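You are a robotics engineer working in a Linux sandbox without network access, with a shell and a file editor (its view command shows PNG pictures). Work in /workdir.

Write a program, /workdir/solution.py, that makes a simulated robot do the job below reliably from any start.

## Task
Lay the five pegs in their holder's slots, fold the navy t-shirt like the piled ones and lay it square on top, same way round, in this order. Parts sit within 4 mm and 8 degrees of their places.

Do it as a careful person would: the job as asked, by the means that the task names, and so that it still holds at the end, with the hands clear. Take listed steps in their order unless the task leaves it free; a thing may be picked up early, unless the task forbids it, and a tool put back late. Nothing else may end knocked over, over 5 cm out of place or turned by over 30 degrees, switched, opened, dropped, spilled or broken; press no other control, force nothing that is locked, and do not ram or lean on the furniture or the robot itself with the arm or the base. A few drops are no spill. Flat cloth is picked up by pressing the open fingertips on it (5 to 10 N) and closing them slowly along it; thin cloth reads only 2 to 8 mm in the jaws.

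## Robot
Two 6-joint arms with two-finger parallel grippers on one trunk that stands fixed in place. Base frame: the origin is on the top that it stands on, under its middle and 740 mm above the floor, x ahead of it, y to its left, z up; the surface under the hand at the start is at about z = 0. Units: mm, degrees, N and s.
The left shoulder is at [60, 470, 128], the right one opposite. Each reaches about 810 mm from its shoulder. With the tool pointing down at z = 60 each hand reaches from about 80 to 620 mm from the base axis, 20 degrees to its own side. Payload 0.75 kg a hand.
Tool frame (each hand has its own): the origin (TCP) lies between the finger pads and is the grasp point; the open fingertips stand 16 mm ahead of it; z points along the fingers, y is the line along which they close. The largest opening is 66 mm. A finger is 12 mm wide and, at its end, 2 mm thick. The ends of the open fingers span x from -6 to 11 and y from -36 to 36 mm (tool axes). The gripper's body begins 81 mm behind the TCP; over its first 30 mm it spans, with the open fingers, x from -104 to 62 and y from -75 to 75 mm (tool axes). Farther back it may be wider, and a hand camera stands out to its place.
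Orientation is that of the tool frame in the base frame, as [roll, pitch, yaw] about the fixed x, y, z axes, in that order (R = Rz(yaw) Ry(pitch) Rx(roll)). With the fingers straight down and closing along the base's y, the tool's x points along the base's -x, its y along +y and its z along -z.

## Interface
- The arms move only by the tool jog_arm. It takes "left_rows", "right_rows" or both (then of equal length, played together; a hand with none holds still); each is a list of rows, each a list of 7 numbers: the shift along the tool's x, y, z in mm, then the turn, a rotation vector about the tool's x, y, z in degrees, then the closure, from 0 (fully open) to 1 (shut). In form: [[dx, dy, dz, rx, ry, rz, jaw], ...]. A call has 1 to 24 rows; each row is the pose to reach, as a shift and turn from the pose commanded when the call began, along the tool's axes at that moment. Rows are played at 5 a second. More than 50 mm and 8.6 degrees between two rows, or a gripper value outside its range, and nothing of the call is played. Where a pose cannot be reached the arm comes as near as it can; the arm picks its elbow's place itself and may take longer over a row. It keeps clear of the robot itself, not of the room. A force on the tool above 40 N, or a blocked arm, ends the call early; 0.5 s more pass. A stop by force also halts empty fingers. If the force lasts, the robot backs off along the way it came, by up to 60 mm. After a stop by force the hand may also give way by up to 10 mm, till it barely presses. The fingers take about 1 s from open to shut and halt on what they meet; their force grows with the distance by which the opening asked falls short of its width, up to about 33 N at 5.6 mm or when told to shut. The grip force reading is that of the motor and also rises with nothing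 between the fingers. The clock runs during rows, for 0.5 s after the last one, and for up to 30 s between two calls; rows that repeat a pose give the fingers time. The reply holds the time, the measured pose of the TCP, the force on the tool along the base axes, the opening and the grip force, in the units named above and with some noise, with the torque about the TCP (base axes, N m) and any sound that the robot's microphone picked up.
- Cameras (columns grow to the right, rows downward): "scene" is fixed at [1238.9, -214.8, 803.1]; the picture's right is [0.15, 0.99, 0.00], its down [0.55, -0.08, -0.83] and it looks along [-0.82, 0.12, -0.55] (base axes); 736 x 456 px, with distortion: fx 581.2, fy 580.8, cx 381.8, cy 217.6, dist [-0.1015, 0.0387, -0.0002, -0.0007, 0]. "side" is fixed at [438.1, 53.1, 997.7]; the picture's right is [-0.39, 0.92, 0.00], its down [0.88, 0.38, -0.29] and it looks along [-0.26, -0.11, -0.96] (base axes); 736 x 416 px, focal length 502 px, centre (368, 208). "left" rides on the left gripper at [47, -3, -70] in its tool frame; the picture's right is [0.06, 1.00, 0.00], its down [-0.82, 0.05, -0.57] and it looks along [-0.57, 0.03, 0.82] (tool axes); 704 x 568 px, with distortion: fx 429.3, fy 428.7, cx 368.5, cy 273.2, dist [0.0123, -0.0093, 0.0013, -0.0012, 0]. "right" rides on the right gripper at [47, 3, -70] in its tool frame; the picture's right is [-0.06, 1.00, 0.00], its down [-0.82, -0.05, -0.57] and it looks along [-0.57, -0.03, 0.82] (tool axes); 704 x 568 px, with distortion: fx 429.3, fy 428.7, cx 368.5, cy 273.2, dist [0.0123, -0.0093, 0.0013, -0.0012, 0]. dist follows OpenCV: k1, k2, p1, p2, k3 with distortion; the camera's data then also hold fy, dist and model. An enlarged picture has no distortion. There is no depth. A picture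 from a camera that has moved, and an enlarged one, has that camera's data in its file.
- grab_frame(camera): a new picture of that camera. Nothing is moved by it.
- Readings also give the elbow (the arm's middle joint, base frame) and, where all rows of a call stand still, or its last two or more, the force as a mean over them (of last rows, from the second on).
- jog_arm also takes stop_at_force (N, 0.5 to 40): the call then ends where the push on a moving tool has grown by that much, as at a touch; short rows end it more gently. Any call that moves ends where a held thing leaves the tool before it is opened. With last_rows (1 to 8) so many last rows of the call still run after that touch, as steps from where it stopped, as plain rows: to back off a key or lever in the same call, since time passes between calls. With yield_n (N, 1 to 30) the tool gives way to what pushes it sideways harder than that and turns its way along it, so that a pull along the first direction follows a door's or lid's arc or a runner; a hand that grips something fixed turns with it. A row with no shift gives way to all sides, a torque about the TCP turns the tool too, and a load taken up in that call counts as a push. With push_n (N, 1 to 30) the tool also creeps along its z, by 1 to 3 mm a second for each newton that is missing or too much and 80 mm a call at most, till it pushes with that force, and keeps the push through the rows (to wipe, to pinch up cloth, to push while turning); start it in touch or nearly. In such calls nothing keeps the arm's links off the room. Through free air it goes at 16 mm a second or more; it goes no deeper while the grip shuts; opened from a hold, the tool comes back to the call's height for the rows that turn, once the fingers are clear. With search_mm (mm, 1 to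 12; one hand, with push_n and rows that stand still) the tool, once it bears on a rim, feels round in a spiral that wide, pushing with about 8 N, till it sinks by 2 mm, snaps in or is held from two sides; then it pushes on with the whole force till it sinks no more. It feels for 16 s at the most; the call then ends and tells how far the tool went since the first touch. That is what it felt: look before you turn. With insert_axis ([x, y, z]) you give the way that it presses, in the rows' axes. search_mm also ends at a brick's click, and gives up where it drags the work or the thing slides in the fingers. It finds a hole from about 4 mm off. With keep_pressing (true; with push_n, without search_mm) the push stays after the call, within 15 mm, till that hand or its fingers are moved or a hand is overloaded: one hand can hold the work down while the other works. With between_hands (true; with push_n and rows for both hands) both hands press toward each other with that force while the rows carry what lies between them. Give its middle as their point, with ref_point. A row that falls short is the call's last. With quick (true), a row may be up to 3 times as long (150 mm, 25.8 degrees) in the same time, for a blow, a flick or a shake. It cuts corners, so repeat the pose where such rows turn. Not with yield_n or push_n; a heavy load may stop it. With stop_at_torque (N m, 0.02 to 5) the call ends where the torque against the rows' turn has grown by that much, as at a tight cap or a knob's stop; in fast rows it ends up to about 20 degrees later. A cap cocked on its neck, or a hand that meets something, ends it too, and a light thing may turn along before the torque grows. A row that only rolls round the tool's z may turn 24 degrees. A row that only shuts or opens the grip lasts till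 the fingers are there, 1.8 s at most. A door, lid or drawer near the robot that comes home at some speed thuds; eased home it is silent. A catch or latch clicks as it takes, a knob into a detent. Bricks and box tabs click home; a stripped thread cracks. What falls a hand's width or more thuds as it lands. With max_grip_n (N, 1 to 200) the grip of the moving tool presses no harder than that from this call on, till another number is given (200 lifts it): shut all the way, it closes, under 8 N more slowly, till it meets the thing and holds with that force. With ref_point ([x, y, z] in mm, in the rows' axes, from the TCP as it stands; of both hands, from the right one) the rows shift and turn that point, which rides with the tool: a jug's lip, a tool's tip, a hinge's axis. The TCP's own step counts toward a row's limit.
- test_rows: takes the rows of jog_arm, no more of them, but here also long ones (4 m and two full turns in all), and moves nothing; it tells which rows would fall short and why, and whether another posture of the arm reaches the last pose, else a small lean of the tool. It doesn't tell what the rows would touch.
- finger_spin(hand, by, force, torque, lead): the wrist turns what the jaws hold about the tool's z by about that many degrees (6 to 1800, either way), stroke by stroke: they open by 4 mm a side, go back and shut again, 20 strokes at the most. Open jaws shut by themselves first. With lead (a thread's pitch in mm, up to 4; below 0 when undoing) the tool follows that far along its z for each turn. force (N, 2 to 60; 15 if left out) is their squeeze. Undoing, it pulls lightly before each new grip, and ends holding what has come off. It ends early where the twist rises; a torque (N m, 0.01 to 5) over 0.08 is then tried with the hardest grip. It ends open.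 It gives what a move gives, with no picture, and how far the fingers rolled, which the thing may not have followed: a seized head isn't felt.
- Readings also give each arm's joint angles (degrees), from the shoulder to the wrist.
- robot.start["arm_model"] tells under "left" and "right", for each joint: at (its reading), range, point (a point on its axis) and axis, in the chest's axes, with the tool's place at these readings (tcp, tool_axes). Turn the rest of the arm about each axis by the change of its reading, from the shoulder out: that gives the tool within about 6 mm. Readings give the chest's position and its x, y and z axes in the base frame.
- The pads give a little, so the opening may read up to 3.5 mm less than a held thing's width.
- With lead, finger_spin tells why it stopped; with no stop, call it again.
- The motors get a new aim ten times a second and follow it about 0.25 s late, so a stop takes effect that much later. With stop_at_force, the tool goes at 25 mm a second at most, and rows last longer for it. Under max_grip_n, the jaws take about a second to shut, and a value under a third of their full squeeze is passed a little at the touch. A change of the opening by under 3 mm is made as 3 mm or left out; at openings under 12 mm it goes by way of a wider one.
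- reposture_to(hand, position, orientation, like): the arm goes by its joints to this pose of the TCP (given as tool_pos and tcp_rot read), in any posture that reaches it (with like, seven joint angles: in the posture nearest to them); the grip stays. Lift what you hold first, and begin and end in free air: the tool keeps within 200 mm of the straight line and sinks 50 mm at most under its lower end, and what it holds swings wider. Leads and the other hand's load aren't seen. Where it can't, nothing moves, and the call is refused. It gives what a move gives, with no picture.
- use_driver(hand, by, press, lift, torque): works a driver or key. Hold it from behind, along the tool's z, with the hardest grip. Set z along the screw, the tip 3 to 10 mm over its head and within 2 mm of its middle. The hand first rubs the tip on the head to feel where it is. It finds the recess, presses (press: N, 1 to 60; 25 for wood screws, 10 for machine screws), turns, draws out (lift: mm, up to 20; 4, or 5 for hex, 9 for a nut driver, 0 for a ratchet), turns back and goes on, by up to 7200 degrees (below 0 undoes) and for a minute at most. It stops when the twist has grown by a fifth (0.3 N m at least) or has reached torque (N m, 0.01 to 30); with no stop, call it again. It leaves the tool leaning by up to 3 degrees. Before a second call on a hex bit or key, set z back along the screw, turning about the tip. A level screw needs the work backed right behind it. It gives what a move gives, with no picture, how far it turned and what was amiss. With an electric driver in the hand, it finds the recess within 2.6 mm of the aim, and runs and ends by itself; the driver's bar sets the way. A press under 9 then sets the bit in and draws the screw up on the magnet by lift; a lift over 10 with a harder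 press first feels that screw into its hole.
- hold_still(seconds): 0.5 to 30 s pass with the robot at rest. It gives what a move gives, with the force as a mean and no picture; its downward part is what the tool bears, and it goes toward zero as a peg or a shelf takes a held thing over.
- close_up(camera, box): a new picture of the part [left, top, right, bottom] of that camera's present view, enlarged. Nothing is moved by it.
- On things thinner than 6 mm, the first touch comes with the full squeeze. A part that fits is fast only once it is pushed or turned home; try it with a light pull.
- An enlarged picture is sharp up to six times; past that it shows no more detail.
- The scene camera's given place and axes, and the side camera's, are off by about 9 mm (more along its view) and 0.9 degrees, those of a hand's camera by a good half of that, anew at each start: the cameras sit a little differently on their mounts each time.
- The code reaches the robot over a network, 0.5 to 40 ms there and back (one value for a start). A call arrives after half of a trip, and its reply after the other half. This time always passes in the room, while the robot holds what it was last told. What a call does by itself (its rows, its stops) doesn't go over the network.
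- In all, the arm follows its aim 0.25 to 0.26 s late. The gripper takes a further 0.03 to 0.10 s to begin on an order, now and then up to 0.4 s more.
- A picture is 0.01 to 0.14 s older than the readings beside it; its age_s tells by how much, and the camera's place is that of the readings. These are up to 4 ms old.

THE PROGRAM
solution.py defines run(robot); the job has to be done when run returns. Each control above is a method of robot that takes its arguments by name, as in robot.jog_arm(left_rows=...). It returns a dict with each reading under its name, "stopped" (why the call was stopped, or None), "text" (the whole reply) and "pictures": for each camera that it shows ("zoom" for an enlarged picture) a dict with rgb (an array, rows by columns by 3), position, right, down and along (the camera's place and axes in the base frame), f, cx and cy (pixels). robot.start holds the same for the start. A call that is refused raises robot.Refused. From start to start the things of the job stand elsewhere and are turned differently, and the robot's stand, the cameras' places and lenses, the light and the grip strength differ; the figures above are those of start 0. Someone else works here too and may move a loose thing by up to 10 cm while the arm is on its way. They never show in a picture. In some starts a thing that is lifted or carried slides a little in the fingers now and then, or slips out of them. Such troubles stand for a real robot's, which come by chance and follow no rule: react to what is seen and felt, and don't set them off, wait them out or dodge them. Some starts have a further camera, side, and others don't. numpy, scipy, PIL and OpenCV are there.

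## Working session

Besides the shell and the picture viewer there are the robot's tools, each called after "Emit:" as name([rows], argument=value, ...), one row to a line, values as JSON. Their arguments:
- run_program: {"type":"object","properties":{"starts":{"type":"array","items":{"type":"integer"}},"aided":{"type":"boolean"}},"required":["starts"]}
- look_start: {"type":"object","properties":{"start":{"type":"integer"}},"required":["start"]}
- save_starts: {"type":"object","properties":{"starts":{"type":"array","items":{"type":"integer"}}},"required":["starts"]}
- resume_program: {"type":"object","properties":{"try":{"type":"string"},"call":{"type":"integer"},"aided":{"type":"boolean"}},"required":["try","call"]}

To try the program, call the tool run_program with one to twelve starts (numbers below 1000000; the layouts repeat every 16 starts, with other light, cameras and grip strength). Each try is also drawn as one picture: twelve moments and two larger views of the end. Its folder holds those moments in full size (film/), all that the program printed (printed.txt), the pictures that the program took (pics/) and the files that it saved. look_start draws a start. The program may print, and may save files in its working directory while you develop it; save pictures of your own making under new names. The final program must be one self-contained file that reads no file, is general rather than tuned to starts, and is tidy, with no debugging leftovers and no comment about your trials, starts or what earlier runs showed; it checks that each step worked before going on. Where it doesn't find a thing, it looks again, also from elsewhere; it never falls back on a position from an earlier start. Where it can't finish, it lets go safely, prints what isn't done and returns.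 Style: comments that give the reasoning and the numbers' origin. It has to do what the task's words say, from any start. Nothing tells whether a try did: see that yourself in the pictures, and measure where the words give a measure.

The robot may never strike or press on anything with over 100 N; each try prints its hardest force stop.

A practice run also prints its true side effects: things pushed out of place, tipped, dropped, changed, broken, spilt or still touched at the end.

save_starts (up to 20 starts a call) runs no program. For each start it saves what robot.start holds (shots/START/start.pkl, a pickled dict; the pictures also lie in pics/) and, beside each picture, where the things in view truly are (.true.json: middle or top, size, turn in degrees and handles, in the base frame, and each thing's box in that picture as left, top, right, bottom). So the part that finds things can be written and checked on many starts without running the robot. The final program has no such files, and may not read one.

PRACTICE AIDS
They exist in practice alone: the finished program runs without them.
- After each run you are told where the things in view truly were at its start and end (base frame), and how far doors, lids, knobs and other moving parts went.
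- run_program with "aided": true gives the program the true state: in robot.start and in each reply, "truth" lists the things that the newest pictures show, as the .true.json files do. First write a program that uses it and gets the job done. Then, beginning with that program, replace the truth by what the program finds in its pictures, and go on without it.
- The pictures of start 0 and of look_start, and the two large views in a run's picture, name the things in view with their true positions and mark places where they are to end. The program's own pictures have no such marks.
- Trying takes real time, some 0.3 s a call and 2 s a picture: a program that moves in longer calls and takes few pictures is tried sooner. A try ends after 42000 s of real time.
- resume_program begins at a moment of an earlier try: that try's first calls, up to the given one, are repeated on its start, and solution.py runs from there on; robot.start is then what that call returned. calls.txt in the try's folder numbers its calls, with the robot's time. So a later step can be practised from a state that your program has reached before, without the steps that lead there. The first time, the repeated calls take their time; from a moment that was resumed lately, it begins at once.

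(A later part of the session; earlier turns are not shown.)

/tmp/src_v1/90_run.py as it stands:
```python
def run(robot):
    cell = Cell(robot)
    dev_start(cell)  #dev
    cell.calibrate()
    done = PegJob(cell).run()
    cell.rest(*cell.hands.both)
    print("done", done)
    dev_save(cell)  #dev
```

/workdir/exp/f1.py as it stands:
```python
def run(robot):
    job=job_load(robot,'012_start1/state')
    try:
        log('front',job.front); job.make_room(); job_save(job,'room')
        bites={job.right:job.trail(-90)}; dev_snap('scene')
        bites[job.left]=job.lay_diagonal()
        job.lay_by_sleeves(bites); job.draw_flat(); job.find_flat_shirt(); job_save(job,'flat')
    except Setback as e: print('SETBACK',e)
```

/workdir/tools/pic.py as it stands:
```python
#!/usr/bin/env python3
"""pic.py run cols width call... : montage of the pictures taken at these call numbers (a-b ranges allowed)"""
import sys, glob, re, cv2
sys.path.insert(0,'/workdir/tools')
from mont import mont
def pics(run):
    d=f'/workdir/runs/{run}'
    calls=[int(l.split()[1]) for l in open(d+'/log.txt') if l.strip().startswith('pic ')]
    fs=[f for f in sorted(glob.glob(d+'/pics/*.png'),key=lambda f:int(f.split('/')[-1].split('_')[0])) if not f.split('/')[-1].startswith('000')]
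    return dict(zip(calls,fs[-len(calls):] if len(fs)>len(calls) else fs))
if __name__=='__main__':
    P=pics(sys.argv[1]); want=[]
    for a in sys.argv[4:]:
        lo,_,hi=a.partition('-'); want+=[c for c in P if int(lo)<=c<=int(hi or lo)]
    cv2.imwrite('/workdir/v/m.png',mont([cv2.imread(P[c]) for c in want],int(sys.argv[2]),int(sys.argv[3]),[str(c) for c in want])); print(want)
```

```bash
cd /workdir && cat src/60_cloth_sight.py src/70_slide.py src/90_run.py
```

```text
# ------------------------------------------------------------- finding cloth

def mirrored(half):
    """The polygon that is symmetric about its x axis and has this half."""
    return np.array(half + [(x, -y) for x, y in reversed(half)], float)


# Both as measured in the hand camera. The flat shirt's origin is midway between the corners
# of its neck, with the hem toward -x; the pile's is its middle, with the collar toward -x.
SHIRT_OUTLINE = mirrored([(-12, 20), (0, 56), (-53, 143), (-115, 260), (-201, 212), (-200, 175),
                          (-473, 170)])
PILE_OUTLINE = mirrored([(112, 94), (0, 102), (-88, 103), (-113, 92)])


def off_outline(places, corners):
    """How far each place lies from the nearest side of a polygon."""
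    sides = np.roll(corners, -1, axis=0) - corners
    offsets = places[:, None] - corners
    along = np.clip((offsets * sides).sum(-1) / (sides ** 2).sum(-1), 0, 1)
    return np.linalg.norm(offsets - along[..., None] * sides, axis=-1).min(1)


def fit_outline(edge, corners, guesses):
    """The level pose that lays a polygon on the edge points, and how far off each of them is."""
    def misses(place):
        return off_outline(within(flat(place, place[2]), edge), corners)
    fits = [least_squares(misses, [*guess[:2, 3], yaw_of(guess)], loss="soft_l1", f_scale=3,
                          x_scale=(1, 1, 0.4), max_nfev=40) for guess in guesses]
    best = min(fits, key=lambda fit: fit.cost)
    return flat(best.x, best.x[2]), best.fun


def utmost(places, way):
    """The middle of those places that lie farthest along a heading."""
    along = places @ toward(way)
    return places[along > along.max() - 4].mean(0)


def solid(mask, radius=2):
    """The mask without specks and thin streaks."""
    return cv2.morphologyEx(mask.astype(np.uint8), cv2.MORPH_OPEN, disc(radius)) > 0


def largest_part(mask):
    count, labels, stats, _ = cv2.connectedComponentsWithStats(solid(mask).astype(np.uint8))
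    return labels == (1 + stats[1:, cv2.CC_STAT_AREA].argmax() if count > 1 else -1)


class Chart:
    """The level z seen from above, each cell from the steepest and nearest view of it."""

    CELL = 2.0
    PLACES = np.stack(np.meshgrid(np.arange(30, 680, CELL), np.arange(-640, 820, CELL),
                                  indexing="ij"), -1)

    def __init__(self, views, z=4.0):
        points = at_height(self.PLACES, z)
        best, layers = np.zeros(points.shape[:2]), np.zeros(points.shape[:2] + (4,))
        for view in views:
            rays = points - view.pose[:3, 3]
            merit = (rays[..., 2] ** 2 / np.linalg.norm(rays, axis=-1) ** 3
                     * (view.sample(view.clear, points) > 0.99))
            shown = np.dstack([view.navy, view.grey, view.wood, np.log(view.smooth[..., 2])])
            layers[merit > best] = view.sample(shown, points)[merit > best]
            best = np.maximum(best, merit)
        self.known = best > 0
        self.navy, self.grey, self.wood = np.moveaxis(layers[..., :3] > 0.5, -1, 0)
        self.shade = layers[..., 3]
        self.shirt = largest_part(self.navy)
        log_chart(self, views, z)  #dev

    @classmethod
    def values(cls, layer, places):
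        """A layer's values at some places."""
        cells = (np.asarray(places, float) - cls.PLACES[0, 0]) / cls.CELL
        return map_coordinates(np.asarray(layer, float), np.moveaxis(cells, -1, 0), order=1,
                               mode="nearest")

    @classmethod
    def depth(cls, mask):
        """How far each cell lies inside a mask; below zero outside it."""
        inside, outside = (cv2.distanceTransform(part.astype(np.uint8), cv2.DIST_L2, 5)
                           for part in (mask, ~mask))
        return cls.CELL * (inside - outside)

    @classmethod
    def covered_by(cls, corners):
        """The mask of a polygon."""
        cells = np.round((corners - cls.PLACES[0, 0]) / cls.CELL).astype(np.int32)
        return cv2.fillPoly(np.zeros(cls.PLACES.shape[:2], np.uint8), [cells[:, ::-1]], 1) > 0

    def edge(self, mask, ground):
        """Places along the mask's outer edge where ground is seen beside it."""
        contours, _ = cv2.findContours(mask.astype(np.uint8), cv2.RETR_EXTERNAL,
                                       cv2.CHAIN_APPROX_NONE)
        columns, rows = np.concatenate([np.zeros((0, 1, 2), int), *contours])[::2, 0].T
        seen = grown(ground & ~grown(mask, 1), 4)[rows, columns]
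        return self.PLACES[rows[seen], columns[seen]]

    def table(self):
        """The mask of the table top, which is convex."""
        wood = self.PLACES[solid(self.wood, 5)].astype(np.float32)
        if len(wood) < 1000:
            raise Setback("the table is not to be seen")
        return self.covered_by(cv2.convexHull(wood)[:, 0])

    def cloth(self):
        """The places that the shirt covers."""
        if self.shirt.sum() < 100:
            raise Setback("the shirt is not to be seen")
        return self.PLACES[self.shirt]

    def grip_near(self, corner, yaw, opening):
        """The place and yaw nearest to a corner that have both fingertips on the cloth."""
        depth = self.depth(self.shirt | ~self.known)
        places = self.cloth()
        best = (np.inf, corner, yaw)
        for turn in range(-20, 21, 10):
            fingertips = placed(flat((0, 0), yaw + turn),
                                list(itertools.product((-5, 5), (-opening / 2, opening / 2))))
            firm = self.values(depth, places[:, None] + fingertips).min(1) > 5
            costs = np.where(firm, np.linalg.norm(places - corner, axis=1) + abs(turn) / 10, np.inf)
            if costs.min() < best[0]:
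                best = (costs.min(), places[costs.argmin()], yaw + turn)
        return best[1:]


# ------------------------------------------------------------------- sliding

# The feet of the pole and of the arms, as middle and radius.
FEET = (((0, 0), 45), (SHOULDERS["left"][:2], 110), (SHOULDERS["right"][:2], 110))


class Slider:
    """A firm thing that one hand slides elsewhere for a while, and then back to its place.

    The open fingertips push low on one of its sides. It then moves square to that side,
    and follows the hand along an arc if they push off its middle.
    """

    NAME = HALF = PUSH_HEIGHT = LEANS = OPENING = None
    GAP = 32.0  # the fingers come down this far from the side

    def __init__(self, cell, arm, table):
        self.cell, self.hands, self.arm = cell, cell.hands, arm
        self.pose = self.home = None
        feet = np.min([np.linalg.norm(Chart.PLACES - middle, axis=-1) - radius
                       for middle, radius in FEET], axis=0)
        self.room = np.minimum(feet, Chart.depth(table)) - 12  # what each cell has to spare

    def locate(self):
        raise NotImplementedError

    def outline(self, pose):
        corners = self.HALF * [(1, 1), (-1, 1), (-1, -1), (1, -1)]
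        return placed(pose, np.linspace(corners, np.roll(corners, 1, axis=0), 6)).reshape(-1, 2)

    def slide(self, shortfall, cloth=None):
        """Push until shortfall(pose), a distance from what is wanted, is under 12 mm.

        cloth is a mask to keep off; it is given on the way out, and not on the way back.
        """
        for _ in range(7):
            self.locate()
            log("  slide", self.NAME, self.pose[:2, 3], round(yaw_of(self.pose), 1), round(shortfall(self.pose)), truth_of(self))  #dev
            stroke = shortfall(self.pose) > 12 and self.best_stroke(shortfall, cloth)
            if not stroke:
                break
            if self.home is None:
                self.home = self.pose
            self.push(*stroke)
        return shortfall(self.pose)

    def slide_home(self):
        """True if it is well within the 50 mm and 30 degrees that the task allows."""
        def shortfall(pose):
            turn = abs(wrap(yaw_of(pose) - yaw_of(self.home)))
            return norm(pose[:2, 3] - self.home[:2, 3]) + 2 * max(0, turn - 10)
        return self.home is None or self.slide(shortfall) < 35

    # ---- planning; side counts the push's way in quarter turns, bend is in degrees per mm

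    def arc(self, side, bend, length):
        turn, way = bend * length, flat((0, 0), 90 * side)
        chord = length * np.sinc(turn / 360) * toward(turn / 2)
        return self.pose @ way @ flat(chord, turn) @ inverse(way)

    @property
    def gyration(self):
        """The square of the arm at which the table's friction resists a turn."""
        return 0.75 * self.HALF @ self.HALF

    def pushing(self, pose, side, bend, gap=0.0):
        """The step that has the fingers at that side, or None if the arm cannot get there."""
        depth, width = np.roll(self.HALF, side)
        limit = width - self.OPENING / 2 - 9
        offset = np.clip(-self.gyration * np.radians(bend), -limit, limit)
        way = pose @ flat((0, 0), 90 * side)
        tip, yaw = carry(way, (-depth - gap, offset, self.PUSH_HEIGHT)), yaw_of(way)
        hand = tip[:2] - np.outer((0, 65), toward(yaw))  # the fingertips and the camera
        if (np.linalg.norm(hand - self.arm.shoulder[:2], axis=1).min() > 195
                and np.linalg.norm(hand, axis=1).min() > 75):
            for lean in self.LEANS:
                if self.arm.reaches(tool_pose(tip, yaw, lean * toward(yaw))):
                    return step(tip, yaw, lean * toward(yaw), self.OPENING)
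        return None

    def best_stroke(self, shortfall, cloth):
        """The push that does most good and hits nothing, as (side, bend, length), or None."""
        spare = self.room if cloth is None else np.minimum(self.room, -Chart.depth(cloth) - 25)
        # Where the thing stands or has stood in a margin, it may go on doing so.
        least = min(0, *(Chart.values(spare, self.outline(pose)).min() - 1
                         for pose in (self.pose, self.home if cloth is None else self.pose)))
        best = (shortfall(self.pose) - 4, None)
        for side, share in itertools.product(range(4), np.linspace(-1, 1, 15)):
            bend = share * np.degrees((np.roll(self.HALF, side)[1] - 25) / self.gyration)
            start = self.pushing(self.pose, side, bend, self.GAP)
            if not start or (cloth is not None
                             and Chart.values(grown(cloth, 18), [start["tip"][:2]]).any()):
                continue
            for length in range(10, 460, 10):
                pose = self.arc(side, bend, length)
                if (Chart.values(spare, self.outline(pose)).min() < least
                        or not self.pushing(pose, side, bend)):
                    break
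                score = shortfall(pose) + 0.05 * length + 0.1 * abs(bend * length)
                # On the way out, only what the hand can undo from the other side will do.
                if score < best[0] and (cloth is None
                                        or self.pushing(pose, side + 2, -bend, self.GAP)):
                    best = (score, (side, bend, length))
        return best[1]

    def push(self, side, bend, length):
        log("  stroke", side, round(bend * length), length)  #dev
        # A long push strays, so a part of it is played and the rest planned anew.
        length = length if length < 200 else 0.6 * length
        arm, start = self.arm, self.pushing(self.pose, side, bend, self.GAP)
        over = dict(start, tip=start["tip"] + (0, 0, 140))
        self.hands.go(arm, self.cell.rise_step(arm, 150), over, step(start["tip"] + (0, 0, 45)),
                      stride=46)
        self.hands.go(arm, start, stop_at_force=20)
        if norm(arm.tip - start["tip"]) < 15:  # or else it has come down on something
            path = [self.pushing(self.arc(side, bend, done), side, bend)
                    for done in np.linspace(0, length, 2 + int(length / 45))]
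            self.hands.go(arm, *filter(None, path), stride=22)
        back = arm.aim["tip"] - 25 * at_height(toward(arm.aim["yaw"]), 0)
        self.hands.go(arm, step(back + (0, 0, 10)), step(at_height(back, 150)))


class Holder(Slider):
    NAME, HALF, PUSH_HEIGHT, LEANS, OPENING = "holder", HOLDER_SIZE / 2, 7.5, (12, 0, 25), 54.0

    def __init__(self, cell, table, pose):
        super().__init__(cell, cell.right, table)
        self.pose = pose

    def locate(self):
        for distance in (200, 300, 380):
            pose_step = vantage(self.arm, self.pose[:2, 3], distance)
            view = self.cell.view_from(self.arm, pose_step or self.cell.rest_step(self.arm))
            found = find_holder(view, self.pose)
            if found:
                turn = wrap(yaw_of(found[0]) - yaw_of(self.pose), 180)
                self.pose = flat(found[0][:2, 3], yaw_of(self.pose) + turn)
                return
        raise Setback("the holder is not to be seen")


class Pile(Slider):
    """Pushed by its lowest shirt; the fingers lean so that they keep off those above."""

    NAME, HALF, PUSH_HEIGHT, LEANS, OPENING = "pile", np.array([122, 107.0]), 10, (30, 22, 42), 66.0
    TOP = 41.0
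    SIDE_LOOKS = ((350, 500), (350, 700), (350, 280))

    def __init__(self, cell, table):
        super().__init__(cell, cell.left, table)
        self.covered = False  # by the navy shirt
        self.view = None

    def locate(self):
        """Look from where it was, or from elsewhere, until it is in the middle of a view."""
        for place in ([] if self.pose is None else [self.pose[:2, 3]]) + list(self.SIDE_LOOKS):
            for _ in range(3):
                pose_step = vantage(self.arm, place, 330) or self.cell.rest_step(self.arm)
                self.view = self.cell.view_from(self.arm, pose_step)
                # Its rounded edges show 9 mm below its top.
                chart = Chart([self.view], self.TOP - 9 + 20 * self.covered)
                top = largest_part((chart.grey | chart.navy & self.covered) & chart.table())
                if top.sum() * Chart.CELL ** 2 < 6000:  # an eighth of it
                    break
                middle = Chart.PLACES[top].mean(0)
                edge = chart.edge(top, chart.wood | chart.navy & (not self.covered))
                if len(edge) > 80 and norm(middle - place) < 70:
                    pose, misses = fit_outline(edge, PILE_OUTLINE,
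                                               [flat(middle, yaw) for yaw in (-30, 0, 30)])
                    log("  pile", pose[:2, 3], round(yaw_of(pose), 1), np.percentile(misses, [50, 80, 95]))  #dev
                    if np.median(misses) < 12:
                        self.pose = pose
                        return
                place = middle
        raise Setback("the pile is not to be seen")


def run(robot):
    cell = Cell(robot)
    dev_start(cell)  #dev
    cell.calibrate()
    pegs = PegJob(cell)
    done = pegs.run()
    cell.rest(*cell.hands.both)
    print("done", done)
    dev_save(cell, holder=pegs.holder)  #dev
```

```bash
cd /workdir && cat src/40_calibration.py && cat tools/build.py
```

```text
# --------------------------------------------------------------- calibration

# The way from a hand's camera through between its fingertips, in the tool frame.
SIGHT_LINE = np.array([-0.45, 0, 0.89])
POLE_CLEARANCE = 150.0  # the trunk is a pole on the base axis; a hand is 104 mm to its side


def vantage(arm, target, distance, turn=0.0, lean=0.0):
    """A step that shows the target between the open fingers, this far beyond them.

    turn counts from the arm's bearing, and lean away from its shoulder.
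    """
    bearing = arm.bearing(target)
    for extra in sorted(range(-30, 60, 3), key=abs):
        leaned = (lean + extra) * toward(bearing)
        sight = tool_pose((0, 0, 0), bearing + turn, leaned)[:3, :3] @ SIGHT_LINE
        tip = at_height(target, 0) - distance * sight
        if (tip[2] > 130 and tip[0] > 90 and norm(tip[:2]) > POLE_CLEARANCE + 30
                and norm(tip[:2] - arm.shoulder[:2]) > 190
                and arm.reaches(tool_pose(tip, bearing + turn, leaned))):
            return step(tip, bearing + turn, leaned, FULL_OPENING)
    return None


def fingertip_corners(dark):
    """Pixels of the two corners of each fingertip, from the mask of the open fingers."""
    rows, columns = np.nonzero(dark)
    pixels, corners = np.column_stack([columns, rows]), []
    for inward, half in ((1, columns < dark.shape[1] / 2), (-1, columns >= dark.shape[1] / 2)):
        finger = pixels[half & (rows < dark.shape[0] / 2)]
        for way in ((0.8 * inward, -0.6), (inward, 0.12)):
            reach = finger @ way
            corners.append(finger[reach > reach.max() - 0.7].mean(0) + 0.7 * np.array(way))
    return np.array(corners)


class Eyes:
    """The three cameras that every start has, and the errors of their readings.

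    The readings put a hand's camera up to 6 degrees wrong. Pegs and holder lie still on
    the table, so seeing them from several postures tells those errors, by least squares.
    """

    def __init__(self, robot, hands):
        self.robot = robot
        self.cameras = {arm.name: Camera(arm.name, arm) for arm in hands.both}
        self.cameras["scene"] = Camera("scene")
        for name, camera in self.cameras.items():
            camera.learn_wood(View(camera, robot.start["pictures"][name]))
        self.views = []
        self.landmarks = []  # (kind, [x, y, yaw])
        self.sightings = []  # (view, landmark's number, its points, their pixels, noise in px)
        self.fingertips = {}  # camera: (view, points in the tool frame, their pixels)

    def look(self, name):
        picture = self.robot.grab_frame(camera=name)["pictures"][name]
        return View(self.cameras[name], picture)

    def study(self, view):
        """Add what a view shows to the evidence, and improve the errors by it."""
        view.camera.learn_wood(view)
        self.views.append(view)
        self._record(view)
        self._solve()

    def conclude(self):
        """Find the fingertips, then measure all views anew with the errors taken out."""
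        for camera in self.cameras.values():
            views = [view for view in self.views if view.camera is camera]
            if camera.arm and len(views) > 2:
                self._find_fingers(camera, views)
        self._solve()
        self.sightings = []
        for view in self.views:
            self._record(view)
        self._solve()

    def holder(self):
        poses = [flat(place, place[2]) for kind, place in self.landmarks if kind == "holder"]
        return poses[-1] if poses else None

    def pegs(self):
        return [place[:2] for kind, place in self.landmarks if kind == "peg"]

    def _find_fingers(self, camera, views):
        # The fingers are what stays dark, and in place, in every picture.
        dark = np.sort([view.brightness for view in views], axis=0)[-2] < 0.55
        _, labels = cv2.connectedComponents(dark.astype(np.uint8))
        middle = dark.shape[0] // 2
        dark &= np.isin(labels, labels[middle - 40:middle + 80, [0, -1]])
        camera.fingers = grown(dark, 4)
        points = [(TIP[0] + along, side * FULL_OPENING / 2, TIP[2])
                  for side in (-1, 1) for along in (4.9, -4.9)]
        try:
            pixels = fingertip_corners(dark)
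        except ValueError:
            return
        if np.abs(views[0].project(carry(views[0].tool, points)) - pixels).max() < 80:
            self.fingertips[camera] = (views[0], np.array(points), pixels)

    def _record(self, view):
        seen = []
        for pose, share in find_pegs(view, least=0.72):
            seen.append(("peg", pose, np.array([(-25.0, 0, 8), (25, 0, 8)]), 1.0))
        found = find_holder(view, sizes=(8, 8, 15, 3, 3, 5))
        if found and len(found[1]) > 110:
            pose, edges = found
            corners = edges[[np.argmax(edges @ (x, y, 0)) for x in (-1, 1) for y in (-1, 1)]]
            seen.append(("holder", pose, corners, 0.3))
        for (kind, pose, points, blur), number in zip(seen, self._identify(seen)):
            pixels = view.project(carry(pose, points))
            if number is None:
                number = len(self.landmarks)
                self.landmarks.append((kind, np.array([*pose[:2, 3], yaw_of(pose)])))
            elif abs(wrap(yaw_of(pose) - self.landmarks[number][1][2])) > 90:
                points = points * (-1, -1, 1)  # the holder looks the same from both sides
            noise = 0.3 + blur * view.pixels_per_mm(pose[:3, 3])
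            self.sightings.append((view, number, points, pixels, noise))

    def _identify(self, seen):
        """Each thing's landmark, under the one shift of the view that pairs up most."""
        pairs = [(index, number, place[:2] - pose[:2, 3])
                 for index, (kind, pose, _, _) in enumerate(seen)
                 for number, (sort, place) in enumerate(self.landmarks)
                 if kind == sort and norm(place[:2] - pose[:2, 3]) < 80
                 and abs(wrap(place[2] - yaw_of(pose), 360 if kind == "peg" else 180)) < 14]
        best, numbers = 0, {}
        for _, _, shift in pairs:
            agreed = {index: number for index, number, gap in pairs if norm(gap - shift) < 28}
            if len(agreed) - norm(shift) / 90 > best:
                best, numbers = len(agreed) - norm(shift) / 90, agreed
        return [numbers.get(index) for index in range(len(seen))]

    def _solve(self):
        cameras = list(self.cameras.values())
        sizes = np.concatenate([camera.error_sizes for camera in cameras])
        cuts = np.cumsum([len(camera.errors) for camera in cameras])

        def misfit(unknowns):
            scaled, places = unknowns[:cuts[-1]], unknowns[cuts[-1]:].reshape(-1, 3)
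            errors = dict(zip(cameras, np.split(scaled * sizes, cuts[:-1])))
            poses = {view: view.pose_with(errors[view.camera]) for view in self.views}
            things = [flat(place, place[2]) for place in places]
            terms = [(view.project(carry(things[number], points), poses[view]) - pixels) / noise
                     for view, number, points, pixels, noise in self.sightings]
            for camera, (view, points, pixels) in self.fingertips.items():
                mount = nudged(camera.arm.mount, errors[camera][15:])
                terms.append((view.project(points, mount) - pixels) / 1.5)
            terms = np.concatenate([np.zeros((0, 2))] + terms)
            # Far misses count for little: the thing may have been moved in between.
            misses = np.linalg.norm(terms, axis=1, keepdims=True) + 1e-9
            return np.r_[(terms * 3 * np.sqrt(np.log1p((misses / 3) ** 2)) / misses).ravel(), scaled]

        guess = np.concatenate([camera.errors / camera.error_sizes for camera in cameras]
                               + [place for _, place in self.landmarks])
        result = least_squares(misfit, guess, max_nfev=25, ftol=1e-3)
        log("solve", len(self.sightings), len(self.landmarks), round(result.cost, 1), result.nfev)  #dev
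        errors = np.split(result.x[:cuts[-1]] * sizes, cuts[:-1])
        for camera, solved in zip(cameras, errors):
            camera.errors[:] = solved
        for (_, place), solved in zip(self.landmarks, result.x[cuts[-1]:].reshape(-1, 3)):
            place[:] = solved
        for view in self.views:
            view.place()


class Cell:
    """The robot with its hands and eyes."""

    # Views for the calibration, as distance, turn and lean: the wrist's errors only part
    # from the camera's when it rolls, and the shoulder's from the elbow's when the reach varies.
    STUDY_VIEWS = ((330, 0, 0), (270, 80, 0), (200, 0, -25), (270, -80, 0), (220, -140, 20),
                   (380, 0, 25), (200, 30, 10))

    def __init__(self, robot):
        self.robot = robot
        self.hands = Hands(robot)
        self.eyes = Eyes(robot, self.hands)
        self.left, self.right = self.hands.both

    def rest_step(self, arm):
        """Ahead of the arm's own shoulder and high: clear of the other arm and of the view."""
        return step((270, arm.side * 500, 300), 0, (0, 0), FULL_OPENING)

    def rest(self, *arms):
        """Raise these hands and take them aside."""
        paths = {}
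        for arm in arms:
            if norm(arm.aim["tip"] - self.rest_step(arm)["tip"]) > 1:
                paths[arm] = [self.rise_step(arm), self.rest_step(arm)]
        if paths:
            self.hands.move(paths, stride=46)

    def rise_step(self, arm, height=130):
        tip = arm.aim["tip"]
        return step(at_height(tip, max(tip[2], height)))

    def view_from(self, arm, pose_step):
        # The step is held for two rows more, since a picture is older than its readings.
        self.hands.go(arm, self.rise_step(arm), pose_step, step(rows=2), stride=46)
        return self.eyes.look(arm.name)

    def look_at(self, place, distance):
        """A view of a place on the table by the hand on whose side it is."""
        arm = self.left if place[1] > 0 else self.right
        self.rest(self.hands.other(arm))
        return self.view_from(arm, vantage(arm, place, distance) or self.rest_step(arm))

    def let_go(self):
        """Lower what a hand still holds, open the fingers and rise."""
        for arm in self.hands.both:
            if arm.aim["opening"] < 5 and arm.width > 0.8:
                self.hands.go(arm, step(at_height(arm.aim["tip"], 25)), stop_at_force=15)
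            if arm.aim["opening"] < 30:
                self.hands.go(arm, step(opening=30))
            self.hands.go(arm, self.rise_step(arm))

    def calibrate(self):
        for arm in self.hands.both:
            self.hands.anchor(arm)
        self.rest(*self.hands.both)
        self.eyes.study(self.eyes.look("scene"))
        for arm in self.hands.both:
            for number, (distance, turn, lean) in enumerate(self.STUDY_VIEWS):
                target = self._study_target(arm, number)
                pose_step = vantage(arm, target, distance, turn * arm.side, lean)
                if pose_step:
                    self.eyes.study(self.view_from(arm, pose_step))
            self.rest(arm)
        self.eyes.conclude()
        log_calibration(self)  #dev

    def _study_target(self, arm, number):
        """The holder or the nearest pegs by turns; failing both, the table ahead."""
        holder, pegs = self.eyes.holder(), self.eyes.pegs()
        if holder is not None and number % 3 != 1 and norm(holder[:2, 3] - arm.shoulder[:2]) < 680:
            return holder[:2, 3]
        pegs.sort(key=lambda place: norm(place - arm.shoulder[:2]))
        return np.mean(pegs[:3], axis=0) if pegs else np.array([350, 150.0 * arm.side])


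#!/usr/bin/env python3
"""build.py [final | extra files...]: joins src/NN_*.py into solution.py"""
import sys, glob, re
parts=[open(f).read() for f in sorted(glob.glob('/workdir/src/[0-9]*.py'))]
if sys.argv[1:]==['final']:
    text=''.join(l for l in ''.join(parts).splitlines(True) if not l.rstrip().endswith('#dev'))
else:
    text=''.join(parts)+'\n\n'+open('/workdir/src/dev.py').read()+''.join(open(f).read() for f in sys.argv[1:])
compile(text,'solution.py','exec'); open('/workdir/solution.py','w').write(text); print(len(text.splitlines()),'lines')
```

```bash
cd /workdir && cat src/30_sight.py | sed -n 1,170p; cat tools/show.sh; python3 tools/build.py exp/f1.py
```

```text
# ------------------------------------------------------------------ pictures

def picture_pose(picture):
    pose = frame(picture["position"])
    axes = np.column_stack([picture["right"], picture["down"], picture["along"]])
    pose[:3, :3] = Rotation.from_matrix(axes).as_matrix()
    return pose


def blurred(image, sigma):
    return cv2.GaussianBlur(np.asarray(image, np.float32), (0, 0), sigma)


def disc(radius):
    return cv2.getStructuringElement(cv2.MORPH_ELLIPSE, (2 * radius + 1,) * 2)


def grown(mask, radius):
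    return cv2.dilate(mask.astype(np.uint8), disc(radius)) > 0


class Camera:
    """A camera with what has been learnt about it: its errors and its colour of wood."""

    def __init__(self, name, arm=None):
        self.name, self.arm = name, arm
        # A hand camera's errors are its arm's; the fixed one is off by 9 mm and 0.9 degrees.
        self.errors = arm.errors if arm else np.zeros(6)
        self.error_sizes = Arm.ERROR_SIZES if arm else np.array([8, 8, 14, 0.8, 0.8, 0.8])
        self.wood_samples = []
        self.fingers = None  # the pixels that the open fingers hide

    def learn_wood(self, view):
        """The table is the only large thing with clearly less blue than red."""
        wood = (view.blueness < -0.45) & (view.smooth[..., 1] > 60)
        if wood.mean() > 0.1:
            self.wood_samples.append([np.median(view.redness[wood]),
                                      np.median(view.blueness[wood])])

    @property
    def wood(self):
        return np.median(self.wood_samples or [[0.28, -0.75]], axis=0)


class View:
    """One picture: its geometry, and its pixels sorted by colour.

    Exposure and colour cast differ between cameras, so colours are told apart by the
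    logarithms of channel ratios, counted from those of the wood in the same camera.
    """

    def __init__(self, camera, picture):
        self.camera = camera
        self.rgb = picture["rgb"]
        self.matrix = np.array([[picture["f"], 0, picture["cx"]],
                                [0, picture.get("fy", picture["f"]), picture["cy"]], [0, 0, 1]])
        self.distortion = np.array(picture.get("dist", np.zeros(5)), float)
        self.given = picture_pose(picture)
        if camera.arm:
            self.joints = camera.arm.joints_for(self.given @ inverse(camera.arm.mount))
            self.torques = weight_torques(self.joints)
        self.place()

    def pose_with(self, errors):
        arm = self.camera.arm
        if not arm:
            return nudged(self.given, errors)
        return nudged(arm.true_pose(self.joints, self.torques, errors) @ arm.mount, errors[15:])

    def place(self):
        """Apply the camera's errors as now known."""
        self.pose = self.pose_with(self.camera.errors)

    @property
    def tool(self):
        """The pose of the tool that carried the camera."""
        return self.camera.arm.true_pose(self.joints, self.torques, self.camera.errors)

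    def project(self, points, pose=None):
        """Pixels of points; what lies behind or far beside the camera lands far outside."""
        pose = self.pose if pose is None else pose
        local = (np.asarray(points, float) - pose[:3, 3]) @ pose[:3, :3]
        depth = np.maximum(local[..., 2], 1e-3)
        x, y = np.clip(local[..., 0] / depth, -1.5, 1.5), np.clip(local[..., 1] / depth, -1.5, 1.5)
        k1, k2, p1, p2 = self.distortion[:4]
        square = x * x + y * y
        gain = 1 + k1 * square + k2 * square ** 2
        bent = np.stack([x * gain + 2 * p1 * x * y + p2 * (square + 2 * x * x),
                         y * gain + p1 * (square + 2 * y * y) + 2 * p2 * x * y], -1)
        return bent * np.diag(self.matrix)[:2] + self.matrix[:2, 2]

    def locate(self, pixels, z):
        """Where the pixels' rays meet the level z."""
        pixels = np.asarray(pixels, float).reshape(-1, 1, 2)
        rays = at_height(cv2.undistortPoints(pixels, self.matrix, self.distortion)[:, 0], 1)
        rays = rays @ self.pose[:3, :3].T
        eye = self.pose[:3, 3]
        return eye + rays * ((z - eye[2]) / np.minimum(rays[:, 2], -1e-3))[:, None]

    def pixels_per_mm(self, point):
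        return self.matrix[0, 0] / max(20.0, (point - self.pose[:3, 3]) @ self.pose[:3, 2])

    def sample(self, image, points):
        """The image's values at a grid of points; zero outside the picture."""
        pixels = self.project(points).astype(np.float32)
        return cv2.remap(np.asarray(image, np.float32), pixels[..., 0], pixels[..., 1],
                         cv2.INTER_LINEAR)

    @cached_property
    def smooth(self):
        return blurred(self.rgb, 0.7) + 4  # the 4 keeps grain in the dark from making colour

    @cached_property
    def redness(self):
        return np.log(self.smooth[..., 0] / self.smooth[..., 1])

    @cached_property
    def blueness(self):
        return np.log(self.smooth[..., 2] / self.smooth[..., 0])

    @cached_property
    def brightness(self):
        """About 1 for wood, 0.3 for the navy cloth and 0.2 for the black arms."""
        red = self.smooth[..., 0]
        return red / np.percentile(red[::4, ::4], 90)

    @cached_property
    def lit(self):
        return self.brightness > 0.26

    @cached_property
    def orange(self):
        """From 0 for wood to 1 for a peg, which is about 0.45 redder."""
        return np.clip((self.redness - self.camera.wood[0] - 0.1) / 0.25, 0, 1) * self.lit

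    @cached_property
    def pale_orange(self):
        """The same for a peg off the wood, whose faces pale where they mirror the holder."""
        return np.clip((self.redness - self.camera.wood[0] - 0.04) / 0.15, 0, 1) * self.lit

    @cached_property
    def grey(self):
        """The holder and the top of the pile, which are about 0.55 bluer than wood."""
        return (self.blueness > self.camera.wood[1] + 0.3) & self.lit & ~self.navy

    @cached_property
    def navy(self):
        """The shirt is 0.9 bluer than wood, and 0.7 in its shadows; the arms reach 0.6."""
        bluer = blurred(self.blueness, 0.8) - self.camera.wood[1]
        return (bluer > 0.8) | ((bluer > 0.65) & (self.brightness < 0.5))

    @cached_property
    def wood(self):
        """The table; the floor beneath it is 0.2 bluer, and the bench beside it redder."""
        bluer = blurred(self.blueness, 0.8) - self.camera.wood[1]
        return (bluer < 0.14) & self.lit & (self.orange < 0.3)

    @cached_property
    def clear(self):
        """Where neither the fingers nor an arm hide the table."""
        fingers = False if self.camera.fingers is None else self.camera.fingers
        return (self.lit | self.navy) & np.logical_not(fingers)


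# ------------------------------------------------- finding pegs and the holder

# Both as measured in the hand camera. The holder's x runs along its slots.
HOLDER_SIZE = np.array([92.0, 176.0])
RIM = 15.0
SLOT_SIZE = np.array([80.0, 26.0])
#!/bin/bash
# show.sh [cols] [width]: log + pictures of the newest run
cd /workdir; r=$(ls runs | sort | tail -1); date; echo $r; cut -c1-${CUT:-190} runs/$r/log.txt | grep -v "^friction\|^    pic" ; python3 tools/pic.py $r ${1:-3} ${2:-620} 0-9999
2019 lines
```

Emit:
resume_program(try="012_start1", call=203, aided=true)

```text
start 1: the program ran to its end; ended at 444 s after 70 calls; force stops 0; side effects: none; picture: runs/035_start1/film.png
truly, at the start (base frame, mm): peg holder middle [268.0, -224.0, 8.0], turned 96.0 degrees; line peg middle [431.0, 0.0, 8.0], turned -111.0 degrees; line peg middle [474.0, 152.0, 8.0], turned 52.0 degrees; line peg middle [394.0, -98.0, 8.0], turned 116.0 degrees; line peg middle [315.0, -74.0, 8.0], turned 49.0 degrees; line peg middle [301.0, 66.0, 8.0], turned -68.0 degrees; navy t-shirt middle [316.0, 247.0, 26.0], its own corners (two of the hem, then the upper outer ends) [[371.0, 268.0, 6.0], [344.0, 222.0, 2.0], [307.0, 281.0, 1.0], [312.0, 101.0, 7.0]], the middle of its top edge [274.0, 210.0, 2.0], 20% lying open
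truly, at the end (base frame, mm): peg holder middle [288.0, -362.0, 8.0], turned 98.0 degrees; line peg middle [354.0, -351.0, 14.0], turned -82.0 degrees; line peg middle [289.0, -360.0, 14.0], turned 98.0 degrees; line peg middle [221.0, -370.0, 14.0], turned 96.0 degrees; line peg middle [255.0, -365.0, 14.0], turned 97.0 degrees; line peg middle [321.0, -356.0, 14.0], turned -82.0 degrees; navy t-shirt middle [265.0, -11.0, 7.0], its own corners (two of the hem, then the upper outer ends) [[291.0, 58.0, 2.0], [454.0, 208.0, 2.0], [103.0, 161.0, 1.0], [251.0, -276.0, 2.0]], the middle of its top edge [94.0, -113.0, 2.0], 70% lying open
```

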